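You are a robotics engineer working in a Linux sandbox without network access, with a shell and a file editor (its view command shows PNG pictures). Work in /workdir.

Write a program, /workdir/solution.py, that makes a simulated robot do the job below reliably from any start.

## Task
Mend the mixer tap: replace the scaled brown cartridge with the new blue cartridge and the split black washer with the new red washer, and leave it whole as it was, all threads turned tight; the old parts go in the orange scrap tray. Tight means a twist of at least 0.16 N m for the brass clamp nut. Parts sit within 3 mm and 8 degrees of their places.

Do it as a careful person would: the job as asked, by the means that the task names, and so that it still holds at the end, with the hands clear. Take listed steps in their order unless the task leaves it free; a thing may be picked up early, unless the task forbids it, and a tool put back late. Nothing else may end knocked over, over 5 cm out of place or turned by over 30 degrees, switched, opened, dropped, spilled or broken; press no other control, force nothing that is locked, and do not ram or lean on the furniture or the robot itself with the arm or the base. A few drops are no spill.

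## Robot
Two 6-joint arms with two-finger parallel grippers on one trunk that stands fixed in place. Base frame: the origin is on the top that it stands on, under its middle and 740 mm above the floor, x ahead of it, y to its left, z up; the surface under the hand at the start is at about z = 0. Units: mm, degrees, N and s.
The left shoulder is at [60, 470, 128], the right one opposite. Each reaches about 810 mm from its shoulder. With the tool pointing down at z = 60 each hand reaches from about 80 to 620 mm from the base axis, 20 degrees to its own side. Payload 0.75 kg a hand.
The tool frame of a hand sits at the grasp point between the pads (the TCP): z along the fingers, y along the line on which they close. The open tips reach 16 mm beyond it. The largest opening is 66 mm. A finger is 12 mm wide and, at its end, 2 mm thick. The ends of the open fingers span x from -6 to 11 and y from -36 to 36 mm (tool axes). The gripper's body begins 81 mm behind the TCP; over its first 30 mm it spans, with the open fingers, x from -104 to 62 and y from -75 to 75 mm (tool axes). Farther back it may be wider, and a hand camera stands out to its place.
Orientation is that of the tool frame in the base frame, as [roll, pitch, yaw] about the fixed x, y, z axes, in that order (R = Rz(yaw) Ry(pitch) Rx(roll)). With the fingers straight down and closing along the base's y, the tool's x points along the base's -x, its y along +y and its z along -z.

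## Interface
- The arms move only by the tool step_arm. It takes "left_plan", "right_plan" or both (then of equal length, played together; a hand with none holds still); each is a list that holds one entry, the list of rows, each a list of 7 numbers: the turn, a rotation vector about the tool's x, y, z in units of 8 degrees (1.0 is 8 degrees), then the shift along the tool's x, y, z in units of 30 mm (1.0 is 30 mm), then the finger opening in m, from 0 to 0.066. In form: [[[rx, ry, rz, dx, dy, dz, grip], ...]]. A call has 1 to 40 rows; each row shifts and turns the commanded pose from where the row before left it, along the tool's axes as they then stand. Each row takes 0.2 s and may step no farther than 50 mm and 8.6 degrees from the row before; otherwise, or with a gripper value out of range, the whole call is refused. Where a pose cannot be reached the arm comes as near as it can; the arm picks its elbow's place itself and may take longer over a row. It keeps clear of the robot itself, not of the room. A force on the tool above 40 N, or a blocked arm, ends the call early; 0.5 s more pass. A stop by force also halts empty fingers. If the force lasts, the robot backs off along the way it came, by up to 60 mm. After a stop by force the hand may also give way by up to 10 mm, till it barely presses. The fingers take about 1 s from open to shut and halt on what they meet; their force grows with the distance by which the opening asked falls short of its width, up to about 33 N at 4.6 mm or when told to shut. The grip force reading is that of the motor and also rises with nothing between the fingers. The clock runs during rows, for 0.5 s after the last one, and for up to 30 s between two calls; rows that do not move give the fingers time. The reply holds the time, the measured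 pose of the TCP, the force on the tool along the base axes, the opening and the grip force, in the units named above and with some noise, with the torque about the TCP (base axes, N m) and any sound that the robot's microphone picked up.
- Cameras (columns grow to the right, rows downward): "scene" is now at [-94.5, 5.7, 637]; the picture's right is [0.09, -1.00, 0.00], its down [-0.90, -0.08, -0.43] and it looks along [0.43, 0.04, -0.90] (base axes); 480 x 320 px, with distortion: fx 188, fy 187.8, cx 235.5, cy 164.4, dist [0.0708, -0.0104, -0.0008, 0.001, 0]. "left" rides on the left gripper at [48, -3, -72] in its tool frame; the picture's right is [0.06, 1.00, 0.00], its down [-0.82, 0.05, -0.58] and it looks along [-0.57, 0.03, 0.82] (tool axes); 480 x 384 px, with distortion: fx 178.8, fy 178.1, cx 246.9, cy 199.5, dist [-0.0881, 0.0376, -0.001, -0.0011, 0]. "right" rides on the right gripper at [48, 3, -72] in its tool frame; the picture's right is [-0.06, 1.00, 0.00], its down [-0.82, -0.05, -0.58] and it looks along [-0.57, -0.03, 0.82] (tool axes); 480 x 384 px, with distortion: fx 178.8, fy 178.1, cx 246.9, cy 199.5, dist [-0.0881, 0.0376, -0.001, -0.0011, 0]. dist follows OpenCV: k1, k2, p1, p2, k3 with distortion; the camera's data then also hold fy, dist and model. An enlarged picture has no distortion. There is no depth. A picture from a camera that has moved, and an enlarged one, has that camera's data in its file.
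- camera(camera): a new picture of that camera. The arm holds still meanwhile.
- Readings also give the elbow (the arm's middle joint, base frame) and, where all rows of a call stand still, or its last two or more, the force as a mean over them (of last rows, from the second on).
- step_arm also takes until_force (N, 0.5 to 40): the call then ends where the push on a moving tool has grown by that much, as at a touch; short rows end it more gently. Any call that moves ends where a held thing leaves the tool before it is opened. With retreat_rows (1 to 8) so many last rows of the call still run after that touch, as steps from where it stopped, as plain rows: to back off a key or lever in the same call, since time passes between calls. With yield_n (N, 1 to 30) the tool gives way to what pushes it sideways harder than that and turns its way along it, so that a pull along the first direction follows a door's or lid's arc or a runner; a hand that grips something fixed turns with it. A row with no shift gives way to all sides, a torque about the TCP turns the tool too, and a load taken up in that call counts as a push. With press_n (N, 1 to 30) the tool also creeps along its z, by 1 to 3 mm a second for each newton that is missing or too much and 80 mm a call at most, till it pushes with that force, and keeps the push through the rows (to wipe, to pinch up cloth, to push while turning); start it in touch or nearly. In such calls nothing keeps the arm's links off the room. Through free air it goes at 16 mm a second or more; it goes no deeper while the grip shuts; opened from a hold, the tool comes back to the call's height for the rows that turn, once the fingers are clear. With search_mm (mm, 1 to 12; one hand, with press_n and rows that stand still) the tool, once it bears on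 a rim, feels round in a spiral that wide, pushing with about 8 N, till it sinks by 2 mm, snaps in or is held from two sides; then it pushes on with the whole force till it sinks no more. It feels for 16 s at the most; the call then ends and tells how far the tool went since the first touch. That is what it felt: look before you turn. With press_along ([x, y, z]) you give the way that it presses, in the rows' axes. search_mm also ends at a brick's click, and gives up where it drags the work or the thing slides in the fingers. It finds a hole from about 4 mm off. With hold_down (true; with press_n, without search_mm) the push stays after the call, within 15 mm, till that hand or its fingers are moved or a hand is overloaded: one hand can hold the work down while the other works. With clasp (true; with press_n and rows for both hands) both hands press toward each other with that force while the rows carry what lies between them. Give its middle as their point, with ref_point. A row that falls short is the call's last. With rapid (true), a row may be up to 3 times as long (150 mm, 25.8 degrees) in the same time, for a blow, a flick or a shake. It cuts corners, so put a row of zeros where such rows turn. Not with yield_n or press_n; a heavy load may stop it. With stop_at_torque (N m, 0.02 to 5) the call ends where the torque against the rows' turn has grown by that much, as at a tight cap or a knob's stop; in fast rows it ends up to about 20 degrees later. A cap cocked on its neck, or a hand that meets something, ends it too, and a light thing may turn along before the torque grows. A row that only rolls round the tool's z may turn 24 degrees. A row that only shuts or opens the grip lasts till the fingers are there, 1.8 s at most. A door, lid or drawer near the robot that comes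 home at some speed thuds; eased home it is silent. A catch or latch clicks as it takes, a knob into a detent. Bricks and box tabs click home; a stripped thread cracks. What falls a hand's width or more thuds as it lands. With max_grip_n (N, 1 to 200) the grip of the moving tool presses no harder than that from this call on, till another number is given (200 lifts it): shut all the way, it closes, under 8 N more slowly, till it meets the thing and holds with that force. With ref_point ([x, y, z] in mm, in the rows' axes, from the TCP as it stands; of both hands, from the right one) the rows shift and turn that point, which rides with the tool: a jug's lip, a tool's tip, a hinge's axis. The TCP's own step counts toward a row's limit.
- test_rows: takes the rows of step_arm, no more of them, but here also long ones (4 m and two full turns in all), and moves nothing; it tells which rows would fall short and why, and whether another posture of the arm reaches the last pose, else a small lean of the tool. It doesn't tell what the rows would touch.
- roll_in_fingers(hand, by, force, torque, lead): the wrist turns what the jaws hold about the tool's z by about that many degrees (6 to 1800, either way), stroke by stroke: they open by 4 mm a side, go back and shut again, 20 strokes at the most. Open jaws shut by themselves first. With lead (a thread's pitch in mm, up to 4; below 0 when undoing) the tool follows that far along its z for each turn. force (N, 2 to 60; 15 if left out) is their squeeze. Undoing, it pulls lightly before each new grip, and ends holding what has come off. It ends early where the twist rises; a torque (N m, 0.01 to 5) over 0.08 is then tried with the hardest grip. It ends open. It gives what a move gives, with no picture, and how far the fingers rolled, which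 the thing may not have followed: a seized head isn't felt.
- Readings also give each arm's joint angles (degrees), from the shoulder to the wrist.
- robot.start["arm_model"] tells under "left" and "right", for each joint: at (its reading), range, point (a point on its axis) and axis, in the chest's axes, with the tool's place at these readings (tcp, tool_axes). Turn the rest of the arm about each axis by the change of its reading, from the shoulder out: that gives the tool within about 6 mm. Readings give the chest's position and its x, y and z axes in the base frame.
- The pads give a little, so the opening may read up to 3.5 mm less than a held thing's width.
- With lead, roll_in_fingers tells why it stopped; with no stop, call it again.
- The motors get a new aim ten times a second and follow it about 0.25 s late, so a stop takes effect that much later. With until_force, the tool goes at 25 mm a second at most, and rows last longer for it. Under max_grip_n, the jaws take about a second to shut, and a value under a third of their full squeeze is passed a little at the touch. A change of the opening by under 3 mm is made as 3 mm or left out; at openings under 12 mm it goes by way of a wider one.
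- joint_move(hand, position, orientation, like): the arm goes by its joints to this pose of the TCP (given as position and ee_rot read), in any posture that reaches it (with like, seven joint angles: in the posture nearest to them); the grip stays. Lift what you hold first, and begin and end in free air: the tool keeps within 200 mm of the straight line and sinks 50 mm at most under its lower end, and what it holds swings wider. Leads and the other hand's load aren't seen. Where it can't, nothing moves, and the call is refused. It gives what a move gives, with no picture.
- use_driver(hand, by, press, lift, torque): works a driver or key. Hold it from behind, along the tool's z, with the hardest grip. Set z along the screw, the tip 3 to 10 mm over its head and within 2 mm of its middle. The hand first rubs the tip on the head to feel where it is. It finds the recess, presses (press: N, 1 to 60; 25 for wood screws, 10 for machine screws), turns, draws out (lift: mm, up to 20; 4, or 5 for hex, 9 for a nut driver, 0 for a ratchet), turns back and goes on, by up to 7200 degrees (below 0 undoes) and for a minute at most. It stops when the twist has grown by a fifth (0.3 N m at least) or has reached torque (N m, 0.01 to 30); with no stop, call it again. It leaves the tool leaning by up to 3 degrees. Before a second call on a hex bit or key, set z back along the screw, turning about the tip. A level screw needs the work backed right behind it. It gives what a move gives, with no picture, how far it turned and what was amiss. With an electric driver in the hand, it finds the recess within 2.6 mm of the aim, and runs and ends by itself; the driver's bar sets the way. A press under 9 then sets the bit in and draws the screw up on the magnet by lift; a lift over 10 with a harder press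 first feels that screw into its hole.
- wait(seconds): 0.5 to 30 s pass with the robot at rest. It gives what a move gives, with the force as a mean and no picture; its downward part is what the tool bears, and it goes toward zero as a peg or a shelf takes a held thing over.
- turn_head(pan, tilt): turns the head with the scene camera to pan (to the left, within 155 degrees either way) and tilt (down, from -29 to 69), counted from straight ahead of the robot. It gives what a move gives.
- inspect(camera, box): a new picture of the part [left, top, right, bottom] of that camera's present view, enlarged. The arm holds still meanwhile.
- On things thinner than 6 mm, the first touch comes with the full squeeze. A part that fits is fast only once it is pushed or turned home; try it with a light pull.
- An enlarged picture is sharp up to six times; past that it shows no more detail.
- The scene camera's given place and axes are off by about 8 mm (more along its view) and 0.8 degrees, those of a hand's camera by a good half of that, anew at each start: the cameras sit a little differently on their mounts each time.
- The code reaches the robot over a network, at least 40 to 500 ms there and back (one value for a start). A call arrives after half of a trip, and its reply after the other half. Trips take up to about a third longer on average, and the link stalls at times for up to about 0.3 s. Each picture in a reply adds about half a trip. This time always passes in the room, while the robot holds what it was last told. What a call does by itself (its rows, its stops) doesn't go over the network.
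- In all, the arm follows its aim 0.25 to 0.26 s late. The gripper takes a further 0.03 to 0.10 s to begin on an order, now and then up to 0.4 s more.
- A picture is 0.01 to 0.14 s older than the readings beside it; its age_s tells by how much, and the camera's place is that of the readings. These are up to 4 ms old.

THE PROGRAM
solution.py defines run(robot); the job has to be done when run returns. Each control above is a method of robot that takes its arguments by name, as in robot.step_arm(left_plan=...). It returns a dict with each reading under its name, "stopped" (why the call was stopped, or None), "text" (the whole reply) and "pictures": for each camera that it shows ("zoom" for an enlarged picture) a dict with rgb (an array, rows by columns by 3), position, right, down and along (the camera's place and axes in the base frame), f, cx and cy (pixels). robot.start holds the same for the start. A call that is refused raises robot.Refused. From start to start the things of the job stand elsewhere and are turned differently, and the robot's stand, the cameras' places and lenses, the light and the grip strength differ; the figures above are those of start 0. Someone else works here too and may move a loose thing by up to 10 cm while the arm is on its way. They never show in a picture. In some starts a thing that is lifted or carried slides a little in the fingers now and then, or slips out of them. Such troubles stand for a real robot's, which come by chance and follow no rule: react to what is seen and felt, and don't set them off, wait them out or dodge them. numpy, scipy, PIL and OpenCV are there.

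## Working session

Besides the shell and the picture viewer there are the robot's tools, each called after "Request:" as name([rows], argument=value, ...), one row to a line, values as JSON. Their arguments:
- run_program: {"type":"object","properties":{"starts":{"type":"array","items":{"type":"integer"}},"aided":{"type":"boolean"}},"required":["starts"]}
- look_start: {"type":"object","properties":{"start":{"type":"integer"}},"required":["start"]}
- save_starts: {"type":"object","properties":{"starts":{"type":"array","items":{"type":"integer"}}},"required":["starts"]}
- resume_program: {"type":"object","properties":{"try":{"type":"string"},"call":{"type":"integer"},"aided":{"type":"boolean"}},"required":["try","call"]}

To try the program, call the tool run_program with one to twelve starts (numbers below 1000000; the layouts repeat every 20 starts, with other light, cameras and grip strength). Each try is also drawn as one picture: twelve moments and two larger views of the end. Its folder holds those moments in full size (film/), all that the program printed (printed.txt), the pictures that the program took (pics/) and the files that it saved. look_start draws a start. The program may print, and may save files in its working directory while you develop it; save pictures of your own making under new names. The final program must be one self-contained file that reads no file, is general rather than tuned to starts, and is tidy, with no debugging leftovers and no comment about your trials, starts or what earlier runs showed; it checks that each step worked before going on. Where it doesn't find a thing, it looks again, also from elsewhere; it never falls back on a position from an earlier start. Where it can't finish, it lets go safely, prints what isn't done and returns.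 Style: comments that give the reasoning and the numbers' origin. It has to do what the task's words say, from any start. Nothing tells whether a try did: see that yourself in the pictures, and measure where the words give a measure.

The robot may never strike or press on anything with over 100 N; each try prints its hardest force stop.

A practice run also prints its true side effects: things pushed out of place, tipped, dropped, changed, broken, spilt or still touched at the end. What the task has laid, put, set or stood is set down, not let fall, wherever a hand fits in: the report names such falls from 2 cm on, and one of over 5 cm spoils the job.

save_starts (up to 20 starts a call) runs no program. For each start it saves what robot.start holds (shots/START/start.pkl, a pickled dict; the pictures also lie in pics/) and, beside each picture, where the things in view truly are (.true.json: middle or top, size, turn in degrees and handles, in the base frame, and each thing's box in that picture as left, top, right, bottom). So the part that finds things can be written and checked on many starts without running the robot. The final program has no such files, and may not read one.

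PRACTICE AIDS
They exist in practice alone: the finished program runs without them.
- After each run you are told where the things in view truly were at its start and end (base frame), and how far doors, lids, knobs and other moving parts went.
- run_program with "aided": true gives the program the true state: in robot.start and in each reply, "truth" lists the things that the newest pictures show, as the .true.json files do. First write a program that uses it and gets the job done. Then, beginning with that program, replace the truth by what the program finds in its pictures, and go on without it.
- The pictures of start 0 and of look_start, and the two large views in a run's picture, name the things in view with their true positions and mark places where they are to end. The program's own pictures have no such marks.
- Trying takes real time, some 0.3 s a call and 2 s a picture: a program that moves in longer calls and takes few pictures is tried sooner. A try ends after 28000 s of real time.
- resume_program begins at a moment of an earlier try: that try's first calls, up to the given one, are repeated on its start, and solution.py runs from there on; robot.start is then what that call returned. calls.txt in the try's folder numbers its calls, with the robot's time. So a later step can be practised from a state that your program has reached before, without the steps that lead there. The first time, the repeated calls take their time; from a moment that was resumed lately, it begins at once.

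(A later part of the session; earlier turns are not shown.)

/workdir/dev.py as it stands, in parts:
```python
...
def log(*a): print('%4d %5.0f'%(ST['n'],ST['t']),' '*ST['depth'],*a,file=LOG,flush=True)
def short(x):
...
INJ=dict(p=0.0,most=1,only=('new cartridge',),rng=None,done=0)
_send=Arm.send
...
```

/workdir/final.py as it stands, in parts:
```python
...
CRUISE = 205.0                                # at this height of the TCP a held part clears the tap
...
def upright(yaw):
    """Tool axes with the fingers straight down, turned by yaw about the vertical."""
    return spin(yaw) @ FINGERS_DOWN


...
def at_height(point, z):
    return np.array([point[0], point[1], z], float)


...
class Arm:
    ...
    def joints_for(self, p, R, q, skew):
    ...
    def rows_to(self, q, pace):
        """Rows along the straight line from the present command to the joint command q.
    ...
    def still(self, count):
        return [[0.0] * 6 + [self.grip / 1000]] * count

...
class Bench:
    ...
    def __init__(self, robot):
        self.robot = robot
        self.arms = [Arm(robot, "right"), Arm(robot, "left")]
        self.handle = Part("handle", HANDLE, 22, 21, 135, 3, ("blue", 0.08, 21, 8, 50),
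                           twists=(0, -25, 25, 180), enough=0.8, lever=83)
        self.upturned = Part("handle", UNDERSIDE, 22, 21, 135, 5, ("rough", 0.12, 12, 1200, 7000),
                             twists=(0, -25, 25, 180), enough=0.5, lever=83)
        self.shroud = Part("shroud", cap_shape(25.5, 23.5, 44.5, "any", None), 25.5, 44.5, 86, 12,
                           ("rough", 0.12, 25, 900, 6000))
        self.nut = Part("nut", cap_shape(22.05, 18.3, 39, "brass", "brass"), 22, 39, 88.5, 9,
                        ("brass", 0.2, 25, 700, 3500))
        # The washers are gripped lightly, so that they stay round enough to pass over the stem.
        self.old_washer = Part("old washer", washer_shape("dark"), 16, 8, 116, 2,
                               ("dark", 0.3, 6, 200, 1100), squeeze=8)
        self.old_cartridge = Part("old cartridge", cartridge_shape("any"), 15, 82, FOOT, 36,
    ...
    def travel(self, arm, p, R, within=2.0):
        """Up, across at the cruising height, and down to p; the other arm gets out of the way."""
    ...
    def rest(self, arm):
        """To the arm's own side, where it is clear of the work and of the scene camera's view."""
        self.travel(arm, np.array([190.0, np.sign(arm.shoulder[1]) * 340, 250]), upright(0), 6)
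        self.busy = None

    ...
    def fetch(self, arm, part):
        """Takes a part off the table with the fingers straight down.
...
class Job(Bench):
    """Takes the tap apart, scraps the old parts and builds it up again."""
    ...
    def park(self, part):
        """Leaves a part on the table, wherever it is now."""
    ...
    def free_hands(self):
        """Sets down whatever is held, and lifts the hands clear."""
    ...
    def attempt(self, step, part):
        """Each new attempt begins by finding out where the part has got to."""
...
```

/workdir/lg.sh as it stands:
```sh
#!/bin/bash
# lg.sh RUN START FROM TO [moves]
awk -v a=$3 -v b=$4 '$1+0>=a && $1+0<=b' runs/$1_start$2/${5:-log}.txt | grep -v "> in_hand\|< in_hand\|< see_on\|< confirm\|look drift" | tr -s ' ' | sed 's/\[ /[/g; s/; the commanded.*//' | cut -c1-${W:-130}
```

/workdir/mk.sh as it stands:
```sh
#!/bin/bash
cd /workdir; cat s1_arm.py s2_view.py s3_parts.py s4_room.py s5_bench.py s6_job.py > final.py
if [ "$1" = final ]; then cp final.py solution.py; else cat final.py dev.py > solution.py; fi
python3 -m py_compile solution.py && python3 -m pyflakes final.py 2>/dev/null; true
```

Request:
run_program(starts=[0,7,9,14], aided=true)

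```text
start 0: the program ran to its end; ended at 364 s after 259 calls; force stops 0; side effects: none; picture: runs/063_start0/film.png
truly, at the start (base frame, mm): new blue cartridge middle [202.0, -143.0, 41.0], turned 46.0 degrees; new red washer middle [108.0, -177.0, 4.0], turned 168.0 degrees; chrome shroud middle [230.0, 0.0, 108.0], turned -90.0 degrees; mixer handle middle [199.0, 0.0, 145.0], turned -90.0 degrees; scrap tray top [151.0, 247.0, 4.0], turned -124.0 degrees; leaflet middle [530.0, -131.0, 133.0], turned -79.0 degrees; orange scrap tray middle [151.0, 247.0, 13.0], turned -124.0 degrees
truly, at the end (base frame, mm): new blue cartridge middle [202.0, -143.0, 41.0], turned 46.0 degrees; new red washer middle [108.0, -177.0, 4.0], turned 168.0 degrees; chrome shroud middle [230.0, 0.0, 108.0], turned -90.0 degrees; mixer handle middle [350.0, -199.0, 11.0], turned 33.0 degrees; scaled brown cartridge middle [229.0, 0.0, 107.0], turned -90.0 degrees; scrap tray top [151.0, 247.0, 4.0], turned -124.0 degrees; orange scrap tray middle [151.0, 247.0, 13.0], turned -124.0 degrees; leaflet middle [530.0, -131.0, 133.0], turned -79.0 degrees

start 7: the program ran to its end; ended at 536 s after 293 calls; force stops 0; side effects: none; picture: runs/063_start7/film.png
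truly, at the start (base frame, mm): new blue cartridge middle [237.0, 75.0, 41.0], turned 101.0 degrees; new red washer middle [76.0, -253.0, 4.0], turned 8.0 degrees; chrome shroud middle [180.0, -50.0, 108.0], turned -90.0 degrees; mixer handle middle [149.0, -50.0, 145.0], turned -90.0 degrees; scrap tray top [193.0, 217.0, 4.0], turned -125.0 degrees; leaflet middle [412.0, -37.0, 133.0], turned -94.0 degrees; orange scrap tray middle [193.0, 217.0, 13.0], turned -125.0 degrees
truly, at the end (base frame, mm): new blue cartridge middle [237.0, 75.0, 41.0], turned 101.0 degrees; new red washer middle [76.0, -253.0, 4.0], turned 8.0 degrees; chrome shroud middle [180.0, -50.0, 108.0], turned -90.0 degrees; mixer handle middle [200.0, -256.0, 11.0], turned 32.0 degrees; scaled brown cartridge middle [179.0, -50.0, 107.0], turned -90.0 degrees; scrap tray top [193.0, 217.0, 4.0], turned -125.0 degrees; orange scrap tray middle [193.0, 217.0, 13.0], turned -125.0 degrees; leaflet middle [412.0, -37.0, 133.0], turned -94.0 degrees

start 9: the program ran to its end; ended at 369 s after 236 calls; force stops 0; side effects: none; picture: runs/063_start9/film.png
truly, at the start (base frame, mm): new blue cartridge middle [157.0, -159.0, 41.0], turned -97.0 degrees; new red washer middle [301.0, -284.0, 4.0], turned -8.0 degrees; chrome shroud middle [330.0, -50.0, 108.0], turned -90.0 degrees; mixer handle middle [299.0, -50.0, 145.0], turned -90.0 degrees; scrap tray top [260.0, 108.0, 4.0], turned -127.0 degrees; orange scrap tray middle [260.0, 108.0, 13.0], turned -127.0 degrees; leaflet middle [561.0, -25.0, 133.0], turned -75.0 degrees
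truly, at the end (base frame, mm): new blue cartridge middle [157.0, -159.0, 41.0], turned -97.0 degrees; new red washer middle [301.0, -284.0, 4.0], turned -8.0 degrees; chrome shroud middle [330.0, -50.0, 108.0], turned -90.0 degrees; mixer handle middle [405.0, -275.0, 11.0], turned 20.0 degrees; scaled brown cartridge middle [328.0, -50.0, 107.0], turned -90.0 degrees; scrap tray top [260.0, 108.0, 4.0], turned -127.0 degrees; orange scrap tray middle [260.0, 108.0, 13.0], turned -127.0 degrees

start 14: the program ran to its end; ended at 626 s after 308 calls; force stops 0; side effects: none; picture: runs/063_start14/film.png
truly, at the start (base frame, mm): new blue cartridge middle [234.0, -266.0, 41.0], turned 173.0 degrees; new red washer middle [269.0, -368.0, 4.0], turned -87.0 degrees; chrome shroud middle [230.0, -100.0, 108.0], turned -90.0 degrees; mixer handle middle [199.0, -100.0, 145.0], turned -90.0 degrees; scrap tray top [112.0, 204.0, 4.0], turned -67.0 degrees; leaflet middle [428.0, -218.0, 133.0], turned -86.0 degrees
truly, at the end (base frame, mm): new blue cartridge middle [234.0, -266.0, 41.0], turned 173.0 degrees; new red washer middle [269.0, -368.0, 4.0], turned -87.0 degrees; chrome shroud middle [230.0, -100.0, 108.0], turned -90.0 degrees; mixer handle middle [50.0, -205.0, 11.0], turned -95.0 degrees; scaled brown cartridge middle [228.0, -101.0, 107.0], turned -90.0 degrees; scrap tray top [112.0, 204.0, 4.0], turned -67.0 degrees; orange scrap tray middle [112.0, 204.0, 13.0], turned -67.0 degrees; leaflet middle [428.0, -218.0, 133.0], turned -86.0 degrees
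```

```bash
cd /workdir && for s in 0 7 9 14; do echo == $s; awk '$1>55' runs/063_start$s/log.txt | grep "!!\|> turn_over\|> put\|STOP\|HEARD\|< confirm\|Traceback" | tr -s ' ' | sed 's/\[ /[/g; s/mixer handle//; s/Trouble//; s/ t0.0//' | cut -c1-70 | paste -sd'|' | cut -c1-1500; done
```

```text
== 0
 57 73 > turn_over handle| 61 76 < confirm P[261.2 -238.4 -1.0] y-180 m1.00| 71 87 > put r P[260.0 -240.0 0.0] y-180 m0.00| 89 106 < confirm P[261.9 -240.7 -0.5] y-179 m1.00| 108 139 !! FLIPPED P[326.7 -171.4 0.0] y-60 m0.00| 143 180 !! locate  the handle is not in sight| 143 180 > turn_over handle| 148 185 < confirm P[333.0 -168.9 -3.6] y-64 m0.63| 170 221 < confirm P[352.1 -179.6 -0.9] y-54 m1.00| 170 221 !! RIGHTED P[352.1 -179.6 -0.9] y-54 m1.00| 170 221 > turn_over handle| 173 222 < confirm P[351.7 -179.5 -0.7] y-54 m1.00| 192 259 !! FLIPPED P[326.7 -171.4 0.0] y-60 m0.00| 224 303 !! locate  the handle is not in sight| 224 303 > turn_over handle| 235 323 < confirm P[336.4 -182.5 1.9] y-65 m0.73| 258 360 < confirm P[337.7 -177.6 -0.9] y-56 m1.00| 258 360 !! RIGHTED P[337.7 -177.6 -0.9] y-56 m1.00
== 7
 57 96 > turn_over handle| 61 100 < confirm P[258.4 -329.9 -0.3] y-180 m1.00| 81 143 !! FLIPPED P[186.6 -231.5 0.0] y-60 m0.00| 114 197 !! locate  the handle is not in sight| 114 197 > turn_over handle| 119 202 < confirm P[197.3 -227.7 -4.0] y-46 m0.59| 143 248 < confirm P[186.8 -223.2 -0.3] y-57 m1.00| 143 248 !! RIGHTED P[186.8 -223.2 -0.3] y-57 m1.00| 143 248 > turn_over handle| 146 251 < confirm P[187.0 -223.1 -0.6] y-57 m1.00| 165 295 !! FLIPPED P[186.6 -231.5 0.0] y-60 m0.00| 199 356 !! locate  the handle is not in sight| 199 356 > turn_over handle| 210 377 < confirm P[196.3 -241.8 -2.8] y-62 m0.77| 225 403 STOP stopped in row 4 (right hand): the held thing left the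 t| 226 406 !! pick  the handle slipped out of the fingers| 226 406 !! turn_over  the handle slipped out of the fingers| 226 406 !! park  the handle slipped out of the fingers| 264 482 !! locate  the handle is not in sight| 264 482 > turn_over handle| 269 486 < confirm P[194.7 -243.0 -3.8] y-61 m0.79| 292 531 < confirm P[184.2 -231.6 -0.2] y-58 m1.00| 292 531 !! RIGHTED P[184.2 -231.6 -0.2] y-58 m1.00
== 9
 57 78 > turn_over handle| 61 81 < confirm P[199.3 -258.8 1.2] y180 m1.00| 80 119 !! FLIPPED P[399.9 -233.2 0.0] y-91 m0.00| 116 165 !! locate  the handle is not in sight| 116 165 > turn_over handle| 122 171 < confirm P[391.7 -242.3 -0.9] y-88 m0.78| 144 212 < confirm P[400.4 -239.9 0.7] y-83 m1.00| 144 212 !! RIGHTED P[400.4 -239.9 0.7] y-83 m1.00| 144 212 > turn_over handle| 147 214 < confirm P[400.3 -240.0 0.5] y-83 m1.00| 168 255 !! FLIPPED P[399.9 -233.2 0.0] y-90 m0.00| 200 303 !! locate  the handle is not in sight| 200 303 > turn_over handle| 211 324 < confirm P[398.9 -232.2 -1.6] y-87 m0.72| 235 365 < confirm P[394.4 -246.6 0.5] y-70 m1.00| 235 365 !! RIGHTED P[394.4 -246.6 0.5] y-70 m1.00
== 14
 57 89 > turn_over handle| 61 93 < confirm P[88.3 -199.2 -1.5] y180 m1.00| 84 142 !! FLIPPED P[76.8 -199.9 0.0] y180 m0.00| 123 224 !! locate  the handle is not in sight| 123 224 > turn_over handle| 128 230 < confirm P[93.3 -194.1 -5.2] y174 m0.75| 140 255 STOP stopped in row 1 (right hand): the held thing left the t| 141 257 !! turn_over  the handle slipped out of the fingers| 141 257 !! park  the handle slipped out of the fingers| 178 345 !! locate  the handle is not in sight| 178 345 > turn_over handle| 183 352 < confirm P[95.0 -195.1 -1.2] y174 m0.62| 205 398 < confirm P[87.1 -197.1 -1.7] y179 m1.00| 205 398 !! RIGHTED P[87.1 -197.1 -1.7] y179 m1.00| 205 398 > turn_over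 handle| 208 401 < confirm P[87.0 -197.1 -1.3] y179 m1.00| 227 446 !! FLIPPED P[76.8 -199.9 0.0] y180 m0.00| 268 540 !! locate  the handle is not in sight| 268 540 > turn_over handle| 285 574 < confirm P[68.8 -201.3 0.5] y-168 m0.65| 307 622 < confirm P[76.7 -202.0 -1.6] y174 m1.00| 307 622 !! RIGHTED P[76.7 -202.0 -1.6] y174 m1.00
```

```bash
cd /workdir && ./lg.sh 063 14 128 141 | cut -c1-120; ./lg.sh 063 7 212 226 | cut -c1-120; grep -h -A1 "shut r" runs/063*/log.txt | grep -v "^--" | tr -s ' ' | cut -c1-70 | paste - - | cut -c1-140 | head -30
```

```text
 128 230 fit#14 s0.86 P[93.3 -194.2 -5.2] y174 t0.2 m0.75 d [1.5 -0.3 -5.2] rot [-0.2 -0.0 -0.0]
 128 230 < locate r
 128 230 > pick r handle ([81.7 -192.9 12.3] R174)
 128 230 > approach r handle ([81.7 -192.9 12.3] R174) 62
 132 243 fit#15 s0.82 P[89.4 -192.6 -5.8] y174 t0.1 m0.87 d [-3.9 1.6 -0.6] rot [0.0 0.1 0.6]
 136 248 fit#16 s0.85 P[89.1 -193.2 -5.4] y174 t0.1 m0.79 d [-0.3 -0.6 0.4] rot [0.1 0.1 -0.0]
 137 251 shut r 42.9 at [77.8 -191.1 11.4] yaw 173
 138 251 T mixer handle [65.0, -195.0, 11.0] y 84.0 t 180 [0.0, 21.0]
 138 251 fit#17 s0.87 P[89.1 -192.3 -5.3] y174 t0.1 m0.66 d [-0.3 0.1 0.5] rot [0.0 -0.1 -0.7]
 140 255 STOP stopped in row 1 (right hand): the held thing left the tool
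 141 257 !! turn_over Trouble the handle slipped out of the fingers
 141 257 !! park Trouble the handle slipped out of the fingers
 141 257 > free_hands
 214 387 fit#31 s0.89 P[192.1 -242.5 -3.5] y-61 t0.0 m0.75 d [-4.2 -0.7 -0.8] rot [-0.0 0.0 0.8]
 222 397 fit#32 s0.91 P[192.0 -242.3 -3.3] y-61 t0.1 m0.78 d [-0.1 0.3 0.2] rot [-0.0 0.1 -0.0]
 223 400 shut r 43.0 at [196.2 -252.4 13.2] yaw -62
 224 400 T mixer handle [208.0, -268.0, 11.0] y -152.0 t 180 [0.0, 21.0]
 224 400 fit#33 s0.75 P[191.2 -242.7 -3.2] y-61 t0.2 m0.83 d [0.0 0.3 0.3] rot [-0.1 0.1 0.3]
 225 403 STOP stopped in row 4 (right hand): the held thing left the tool
 226 406 !! pick Trouble the handle slipped out of the fingers
 226 406 !! turn_over Trouble the handle slipped out of the fingers
 226 406 !! park Trouble the handle slipped out of the fingers
 226 406 > free_hands
 41 55 shut r 42.8 at [235.9 -2.9 150.9] yaw 0	 41 55 > in_hand r True
 69 85 shut r 42.8 at [ 264.8 -237.8 16.4] yaw 0	 69 85 > in_hand r True
 98 120 shut r 43.0 at [ 254.5 -236.8 18.4] yaw -179	 98 120 > in_hand r True
 157 198 shut r 43.0 at [ 331.6 -175.6 12.5] yaw -63	 157 198 > in_hand r True
 182 238 shut r 43.0 at [ 353.2 -187.2 15.1] yaw -54	 182 238 > in_hand r True
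 245 337 shut r 43.0 at [ 337.7 -190.1 14.0] yaw -65	 245 337 > in_hand r True
 40 64 shut r 42.9 at [230.6 -95.1 148.5] yaw -0	 40 64 > in_hand r True
 74 118 shut r 42.9 at [ 73.2 -198.4 13.3] yaw 180	 74 118 > in_hand r True
 137 251 shut r 42.9 at [ 77.8 -191.1 11.4] yaw 173	 137 251 > in_hand r True
 192 373 shut r 42.9 at [ 82.7 -192.7 10.7] yaw 174	 192 373 > in_hand r True
 217 422 shut r 42.9 at [ 71.9 -196.2 12.6] yaw 179	 217 422 > in_hand r True
 294 596 shut r 42.9 at [ 55.8 -203.9 10.9] yaw -168	 294 596 > in_hand r True
 41 72 shut r 42.8 at [183.5 -49.7 151.2] yaw 0	 41 72 > in_hand r True
 71 121 shut r 43.0 at [ 246.0 -328.1 18.9] yaw 180	 71 121 > in_hand r True
 130 222 shut r 43.0 at [ 202.1 -236.7 13.4] yaw -46	 130 222 > in_hand r True
 155 271 shut r 43.0 at [ 189.8 -235.8 14.1] yaw -57	 155 271 > in_hand r True
 223 400 shut r 43.0 at [ 196.2 -252.4 13.2] yaw -62	 223 400 > in_hand r True
 279 504 shut r 43.0 at [ 196.1 -254.0 13.3] yaw -61	 279 504 > in_hand r True
 42 59 shut r 42.8 at [333.7 -52.1 154.6] yaw -1	 42 59 > in_hand r True
 70 98 shut r 43.1 at [ 190.1 -261.2 18.7] yaw 180	 70 98 > in_hand r True
 131 188 shut r 43.0 at [ 394.1 -252.7 19.4] yaw -88	 131 188 > in_hand r True
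 158 233 shut r 43.0 at [ 405.5 -250.6 20.2] yaw -83	 158 233 > in_hand r True
 222 340 shut r 43.0 at [ 402.3 -243.4 20.6] yaw -87	 222 340 > in_hand r True
```

```bash
cd /workdir && sed -i 's/twists=(0, -25, 25, 180), enough=0.5, lever=83/twists=(0, -25, 25, 180), enough=0.45, lever=83/' s5_bench.py && cat > dev6.py <<'E'


def drop_test(self):
    self.attempt(self.survey,None)
    rng=INJ['rng'];arm=self.main
    self.attempt(self.park,self.handle)
    part=self.handle
    for k in range(5):
        try:
            self.attempt(lambda p:(self.park(p),self.fetch(arm,p)),part)
            t=self.tap[arm].p;a=arm.p.copy();u=rng.uniform(0.2,1.1)
            p=at_height(a+(t-a)*u+[rng.uniform(-20,20),rng.uniform(-20,20),0],CRUISE)
            self.travel(arm,p,upright(rng.uniform(-15,15)),6)
            step=(t-a)/np.linalg.norm(t-a)*rng.choice([-1,1])*rng.uniform(10,60)
            rows=arm.rows_to(arm.joints_for(at_height(p+step,CRUISE),arm.R,arm.q,arm.skew),25)
            arm.holding=None;w=(arm.opening+rng.choice([3.2,4,6]))/1000
            _send(arm,[x[:6]+[w] for x in rows+arm.still(4)]);arm.aim=arm.q.copy();arm.holding=part
            log('!! INJECT',arm.p)
            try:_send(arm,arm.still(9))
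            except Trouble:pass
            part.sure=False;self.free_hands()
            self.attempt(self.park,part)
            log('!! DROP ok',short(part.pose))
        except Trouble as e:
            log('!! DROP fail',e);self.free_hands();break
    for a in self.arms:self.rest(a)
Job.run=drop_test
E
./mk.sh; cat final.py dev.py dev6.py > solution.py
```

```text
(no output)
```

Request:
run_program(starts=[0,1,4,6,12,15], aided=true)

```text
start 0: the program ran to its end; ended at 536 s after 409 calls; force stops 0; side effects: none; picture: runs/064_start0/film.png
truly, at the start (base frame, mm): new blue cartridge middle [202.0, -143.0, 41.0], turned 46.0 degrees; new red washer middle [108.0, -177.0, 4.0], turned 168.0 degrees; chrome shroud middle [230.0, 0.0, 108.0], turned -90.0 degrees; mixer handle middle [199.0, 0.0, 145.0], turned -90.0 degrees; scrap tray top [151.0, 247.0, 4.0], turned -124.0 degrees; leaflet middle [530.0, -131.0, 133.0], turned -79.0 degrees; orange scrap tray middle [151.0, 247.0, 13.0], turned -124.0 degrees
truly, at the end (base frame, mm): new blue cartridge middle [202.0, -105.0, 41.0], turned 48.0 degrees; new red washer middle [108.0, -177.0, 4.0], turned 168.0 degrees; chrome shroud middle [230.0, 0.0, 108.0], turned -90.0 degrees; mixer handle middle [437.0, -304.0, 11.0], turned 1.0 degrees; scaled brown cartridge middle [229.0, 0.0, 107.0], turned -90.0 degrees; scrap tray top [151.0, 247.0, 4.0], turned -124.0 degrees; orange scrap tray middle [151.0, 247.0, 13.0], turned -124.0 degrees; leaflet middle [530.0, -131.0, 133.0], turned -79.0 degrees

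start 1: the program ran to its end; ended at 1048 s after 770 calls; force stops 0; side effects: none; picture: runs/064_start1/film.png
truly, at the start (base frame, mm): new blue cartridge middle [91.0, -143.0, 41.0], turned 93.0 degrees; new red washer middle [246.0, -264.0, 4.0], turned 54.0 degrees; chrome shroud middle [330.0, -100.0, 108.0], turned -90.0 degrees; mixer handle middle [299.0, -100.0, 145.0], turned -90.0 degrees; scrap tray top [215.0, 119.0, 4.0], turned -61.0 degrees; orange scrap tray middle [215.0, 119.0, 13.0], turned -61.0 degrees; leaflet middle [545.0, -69.0, 133.0], turned -99.0 degrees
truly, at the end (base frame, mm): new blue cartridge middle [91.0, -143.0, 41.0], turned 93.0 degrees; new red washer middle [246.0, -264.0, 4.0], turned 54.0 degrees; chrome shroud middle [330.0, -100.0, 108.0], turned -90.0 degrees; mixer handle middle [232.0, -452.0, 17.0], turned 90.0 degrees; scaled brown cartridge middle [328.0, -100.0, 107.0], turned -90.0 degrees; scrap tray top [215.0, 119.0, 4.0], turned -61.0 degrees; orange scrap tray middle [215.0, 119.0, 13.0], turned -61.0 degrees

start 4: the program ran to its end; ended at 533 s after 385 calls; force stops 0; side effects: mixer lever was dropped, not set down; picture: runs/064_start4/film.png
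truly, at the start (base frame, mm): new blue cartridge middle [245.0, -234.0, 41.0], turned 122.0 degrees; new red washer middle [323.0, -104.0, 4.0], turned -51.0 degrees; chrome shroud middle [330.0, 50.0, 108.0], turned -90.0 degrees; mixer handle middle [300.0, 50.0, 145.0], turned -90.0 degrees; scrap tray top [180.0, 213.0, 4.0], turned -63.0 degrees; orange scrap tray middle [180.0, 213.0, 13.0], turned -63.0 degrees; leaflet middle [577.0, 112.0, 133.0], turned -110.0 degrees
truly, at the end (base frame, mm): new blue cartridge middle [245.0, -234.0, 41.0], turned 122.0 degrees; new red washer middle [322.0, -118.0, 4.0], turned -48.0 degrees; chrome shroud middle [330.0, 50.0, 108.0], turned -90.0 degrees; mixer handle middle [345.0, 260.0, 11.0], turned 14.0 degrees; scaled brown cartridge middle [329.0, 51.0, 107.0], turned -90.0 degrees; scrap tray top [180.0, 213.0, 4.0], turned -63.0 degrees; orange scrap tray middle [180.0, 213.0, 13.0], turned -63.0 degrees

start 6: the program ran to its end; ended at 554 s after 414 calls; force stops 0; side effects: mixer lever was dropped, not set down; picture: runs/064_start6/film.png
truly, at the start (base frame, mm): new blue cartridge middle [141.0, -213.0, 41.0], turned 115.0 degrees; new red washer middle [216.0, -268.0, 4.0], turned -72.0 degrees; chrome shroud middle [180.0, -50.0, 108.0], turned -90.0 degrees; mixer handle middle [149.0, -50.0, 145.0], turned -90.0 degrees; scrap tray top [147.0, 260.0, 4.0], turned -95.0 degrees; leaflet middle [459.0, -134.0, 133.0], turned -72.0 degrees; orange scrap tray middle [147.0, 260.0, 13.0], turned -95.0 degrees
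truly, at the end (base frame, mm): new blue cartridge middle [290.0, -340.0, 41.0], turned -59.0 degrees; new red washer middle [216.0, -268.0, 4.0], turned -72.0 degrees; chrome shroud middle [180.0, -50.0, 108.0], turned -90.0 degrees; mixer handle middle [285.0, 333.0, 11.0], turned -149.0 degrees; scaled brown cartridge middle [179.0, -51.0, 107.0], turned -90.0 degrees; scrap tray top [147.0, 260.0, 4.0], turned -95.0 degrees; orange scrap tray middle [147.0, 260.0, 13.0], turned -95.0 degrees; leaflet middle [459.0, -134.0, 133.0], turned -72.0 degrees

start 12: the program ran to its end; ended at 227 s after 181 calls; force stops 0; side effects: none; picture: runs/064_start12/film.png
truly, at the start (base frame, mm): new blue cartridge middle [61.0, -126.0, 41.0], turned -164.0 degrees; new red washer middle [80.0, -29.0, 4.0], turned 107.0 degrees; chrome shroud middle [230.0, 0.0, 108.0], turned -90.0 degrees; mixer handle middle [199.0, 0.0, 145.0], turned -90.0 degrees; scrap tray top [162.0, 278.0, 4.0], turned -80.0 degrees; leaflet middle [433.0, -40.0, 133.0], turned -99.0 degrees; orange scrap tray middle [162.0, 278.0, 13.0], turned -80.0 degrees
truly, at the end (base frame, mm): new blue cartridge middle [61.0, -126.0, 41.0], turned -164.0 degrees; new red washer middle [80.0, -29.0, 4.0], turned 107.0 degrees; chrome shroud middle [230.0, 0.0, 108.0], turned -90.0 degrees; mixer handle middle [282.0, -67.0, 11.0], turned -133.0 degrees; scaled brown cartridge middle [229.0, 0.0, 107.0], turned -90.0 degrees; scrap tray top [162.0, 278.0, 4.0], turned -80.0 degrees; orange scrap tray middle [162.0, 278.0, 13.0], turned -80.0 degrees; leaflet middle [433.0, -40.0, 133.0], turned -99.0 degrees

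start 15: the program ran to its end; ended at 241 s after 180 calls; force stops 0; side effects: none; picture: runs/064_start15/film.png
truly, at the start (base frame, mm): new blue cartridge middle [162.0, -269.0, 41.0], turned -73.0 degrees; new red washer middle [319.0, -309.0, 4.0], turned 0.0 degrees; chrome shroud middle [330.0, -50.0, 108.0], turned -90.0 degrees; mixer handle middle [299.0, -50.0, 145.0], turned -90.0 degrees; scrap tray top [286.0, 219.0, 4.0], turned -112.0 degrees; orange scrap tray middle [286.0, 219.0, 13.0], turned -112.0 degrees; leaflet middle [578.0, -180.0, 133.0], turned -80.0 degrees
truly, at the end (base frame, mm): new blue cartridge middle [162.0, -269.0, 41.0], turned -73.0 degrees; new red washer middle [318.0, -310.0, 4.0], turned 3.0 degrees; chrome shroud middle [330.0, -50.0, 108.0], turned -90.0 degrees; mixer handle middle [172.0, -132.0, 11.0], turned -33.0 degrees; scaled brown cartridge middle [328.0, -51.0, 107.0], turned -90.0 degrees; scrap tray top [286.0, 219.0, 4.0], turned -112.0 degrees; orange scrap tray middle [286.0, 219.0, 13.0], turned -112.0 degrees; leaflet middle [578.0, -180.0, 133.0], turned -80.0 degrees
```

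```bash
cd /workdir; for s in 0 1 4 6 12 15; do echo == $s; grep "!!\|turn_over\|STOP\|Traceback\|T mixer.* 1[0-9]\.0\] \|make_room" runs/064_start$s/log.txt | tr -s ' ' | sed 's/\[ /[/g; s/mixer handle//; s/Trouble//; s/ t0.0//; s/\.0//g; s/ \[[-0-9]*, [0-9]*\]$//; s/!! //' | awk '{k=$3; $2=""; if(k=="T"){ if(want){print; want=0} } else {print; if($3=="INJECT"||$4=="turn_over")want=1}}' | cut -c1-62 | paste -sd'|' | tr -s ' ' | cut -c1-1700; done
```

```text
== 0
74 INJECT [244.1 -153 210.1]|80 T [278, -181, 11] y 43 t 0|81 DROP ok P[261.6 -163.4 -1.4] y-47 m10|98 INJECT [259.5 -64.5 200.8]|104 T [437, -304, 11] y 1 t 0|134 locate the handle is not in sight|134 > turn_over handle|215 locate the handle is not in sight|215 turn_over the handle is not in sight|215 park the handle is not in sight|250 locate the handle is not in sight|250 > turn_over handle|261 approach there is no room to take the handle|261 pick there is no room to take the handle|261 turn_over there is no room to take the handle|261 park there is no room to take the handle|295 locate the handle is not in sight|295 > turn_over handle|310 approach there is no room to take the handle|310 pick there is no room to take the handle|310 turn_over there is no room to take the handle|310 park there is no room to take the handle|342 locate the handle is not in sight|342 > turn_over handle|358 approach there is no room to take the handle|358 pick there is no room to take the handle|358 turn_over there is no room to take the handle|358 park there is no room to take the handle|391 locate the handle is not in sight|391 > turn_over handle|406 approach there is no room to take the handle|406 pick there is no room to take the handle|406 turn_over there is no room to take the handle|406 park there is no room to take the handle|406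 DROP fail there is no room to take the handle
== 1
66 approach the handle has gone from under the hand|66 pick the handle has gone from under the hand|66 fetch the handle has gone from under the hand|92 INJECT [219.9 -151.2 208.5]|98 T [200, -358, 11] y 10 t 0|103 DROP ok P[190.7 -321.2 -0] y-80 m10|119 INJECT [205.9 -310.3 206.8]|125 T [232, -452, 17] y 90 t 90|159 locate the handle is not in sight|159 > turn_over handle|238 locate the handle is not in sight|238 turn_over the handle is not in sight|238 park the handle is not in sight|275 locate the handle is not in sight|275 > turn_over handle|340 locate the handle is not in sight|340 turn_over the handle is not in sight|340 park the handle is not in sight|382 locate the handle is not in sight|382 > turn_over handle|450 locate the handle is not in sight|450 turn_over the handle is not in sight|450 park the handle is not in sight|492 locate the handle is not in sight|492 > turn_over handle|645 locate the handle is not in sight|645 turn_over the handle is not in sight|645 park the handle is not in sight|688 locate the handle is not in sight|688 > turn_over handle|767 locate the handle is not in sight|767 turn_over the handle is not in sight|767 park the handle is not in sight|767 DROP fail the handle is not in sight
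== 4
64 approach the handle has gone from under the hand|64 pick the handle has gone from under the hand|64 fetch the handle has gone from under the hand|90 INJECT [312.7 21 211.3]|96 T [338, -138, 17] y 42 t 173|126 locate the handle is not in sight|126 > turn_over handle|153 T [338, -137, 17] y 43 t 173|162 < turn_over P[171.5 -56.5 0] y-29 m00|166 T [190, -73, 11] y 60 t 0|167 DROP ok P[169.5 -54.1 -0.8] y-31 m10|188 INJECT [250.6 14.5 210.7]|194 T [204, -130, 11] y 160 t 0|201 DROP ok P[198.9 -153.8 -2.7] y70 m10|252 INJECT [303 21.5 212.7]|258 T [73, 87, 11] y -26 t 180|293 locate the handle is not in sight|293 > turn_over handle|320 T [74, 86, 11] y -25 t 180|364 < turn_over P[346.7 231.4 0] y60 m00|366 T [332, 267, 11] y 161 t 0|367 DROP ok P[324.6 241 -1.2] y71 m0.99|381 STOP stopped in row 5 (left hand): the held thing left th|382 DROP fail the handle slipped out of the fingers
== 6
71 INJECT [243.5 -211.3 205.5]|77 T [114, -196, 11] y -134 t 0|94 DROP ok P[134.4 -221.4 -0.4] y136 m10|97 > make_room r handle|152 INJECT [159.4 -146.8 209.1]|158 T [274, -218, 11] y 71 t 0|165 DROP ok P[245.1 -211.8 0] y-19 m10|183 INJECT [181.4 -67.3 209.7]|189 T [171, -148, 15] y -68 t 175|217 locate the handle is not in sight|217 > turn_over handle|259 T [86, -213, 11] y 89 t 180|280 < turn_over P[106.8 -220 0] y-180 m00|282 T [71, -209, 11] y -82 t 0|283 DROP ok P[100 -210.1 -0.7] y-172 m10|299 INJECT [158.4 -124.4 209.4]|305 T [87, -161, 11] y 81 t 180|336 locate the handle is not in sight|336 > turn_over handle|359 T [86, -162, 11] y 78 t 180|368 < turn_over P[106.8 -220 0] y-180 m00|370 T [57, -219, 11] y -68 t 0|371 DROP ok P[84.3 -212.8 -0.8] y-158 m10|388 INJECT [221.8 0.1 211.3]|394 T [285, 333, 11] y -149 t 0|413 DROP ok P[300 306.2 0.2] y121 m10
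== 12
78 INJECT [259.7 6.5 212.1]|85 T [283, -203, 11] y 9 t 0|102 DROP ok P[283.8 -178.8 -0] y-82 m10|120 INJECT [279.2 -176.3 205.7]|126 T [282, -67, 11] y -133 t 0|131 DROP ok P[308.1 -92.9 -0.5] y136 m10|135 > make_room r handle|135 make_room there is no room to take the handle|135 fetch there is no room to take the handle|146 > make_room r handle|146 make_room there is no room to take the handle|146 fetch there is no room to take the handle|157 > make_room r handle|157 make_room there is no room to take the handle|157 fetch there is no room to take the handle|167 > make_room r handle|167 make_room there is no room to take the handle|167 fetch there is no room to take the handle|178 > make_room r handle|178 make_room there is no room to take the handle|178 fetch there is no room to take the handle|178 DROP fail there is no room to take the handle
== 15
81 INJECT [252.2 -88.8 206.8]|87 T [279, -259, 11] y -120 t 180|119 locate the handle is not in sight|119 > turn_over handle|158 < turn_over P[166.8 -140.1 0] y-180 m00|160 T [136, -139, 11] y -76 t 0|161 DROP ok P[155.2 -125.8 -0.4] y-166 m10|176 STOP stopped in row 5 (right hand): the held thing left t|177 DROP fail the handle slipped out of the fingers
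```

```bash
cd /workdir && python3 - <<'E'
import cv2,numpy as np
ims=[cv2.imread('runs/064_start%d/film.png'%s)[600:1000,20:620] for s in (0,1,12)]
cv2.imwrite('/tmp/m.png',cv2.resize(np.hstack(ims),None,fx=.8,fy=.8,interpolation=cv2.INTER_AREA))
E
./lg.sh 064 0 98 134 | grep -v "fit#" | cut -c1-90 | head -24; ./lg.sh 064 0 250 261 | cut -c1-110
```

```text
 98 127 !! INJECT [259.5 -64.5 200.8]
 99 130 > free_hands
 101 133 > park handle
 101 133 > take_off r handle
 101 133 > seek_on_tap r handle
 104 136 T brass clamp nut [230.0, 0.0, 108.0] y -90.0 t 0 [89.0, 127.0]
 104 136 T mixer handle [437.0, -304.0, 11.0] y 1.0 t 0 [0.0, 21.0]
 104 136 T scaled brown cartridge [229.0, 0.0, 107.0] y -90.0 t 0 [66.0, 148.0]
 104 136 T split black washer [230.0, 0.0, 120.0] y -90.0 t 0 [116.0, 124.0]
 104 136 < take_off False
 104 136 > locate r handle
 104 136 > confirm r handle P[259.5 -64.6 0.0] y0 t0.0 m0.00
 120 159 > confirm l handle P[147.6 206.0 0.0] y0 t0.0 m0.00
 122 166 > confirm l handle P[111.0 230.3 0.0] y0 t0.0 m0.00
 124 167 > confirm l handle P[183.0 259.4 0.0] y0 t0.0 m0.00
 126 169 > confirm l handle P[146.3 283.7 0.0] y0 t0.0 m0.00
 134 182 !! locate Trouble the handle is not in sight
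 134 182 > turn_over handle
 134 182 > locate r handle
 134 182 > confirm r handle P[259.5 -64.6 0.0] y0 t0.0 m0.00
 250 303 !! locate Trouble the handle is not in sight
 250 303 > turn_over handle
 250 303 > locate r handle
 257 320 > confirm r handle P[436.5 -293.2 0.0] y180 t0.0 m6757.35
 261 323 fit#37 s0.72 P[438.9 -274.1 -7.6] y-88 t0.1 m0.49 d [-1.1 1.6 -7.6] rot [-0.1 0.0 1.6]
 261 323 < locate r
 261 323 > pick r handle
 261 323 > approach r handle None 62
 261 323 !! approach Trouble there is no room to take the handle
 261 323 !! pick Trouble there is no room to take the handle
 261 323 !! turn_over Trouble there is no room to take the handle
 261 323 !! park Trouble there is no room to take the handle
 261 323 > free_hands
```

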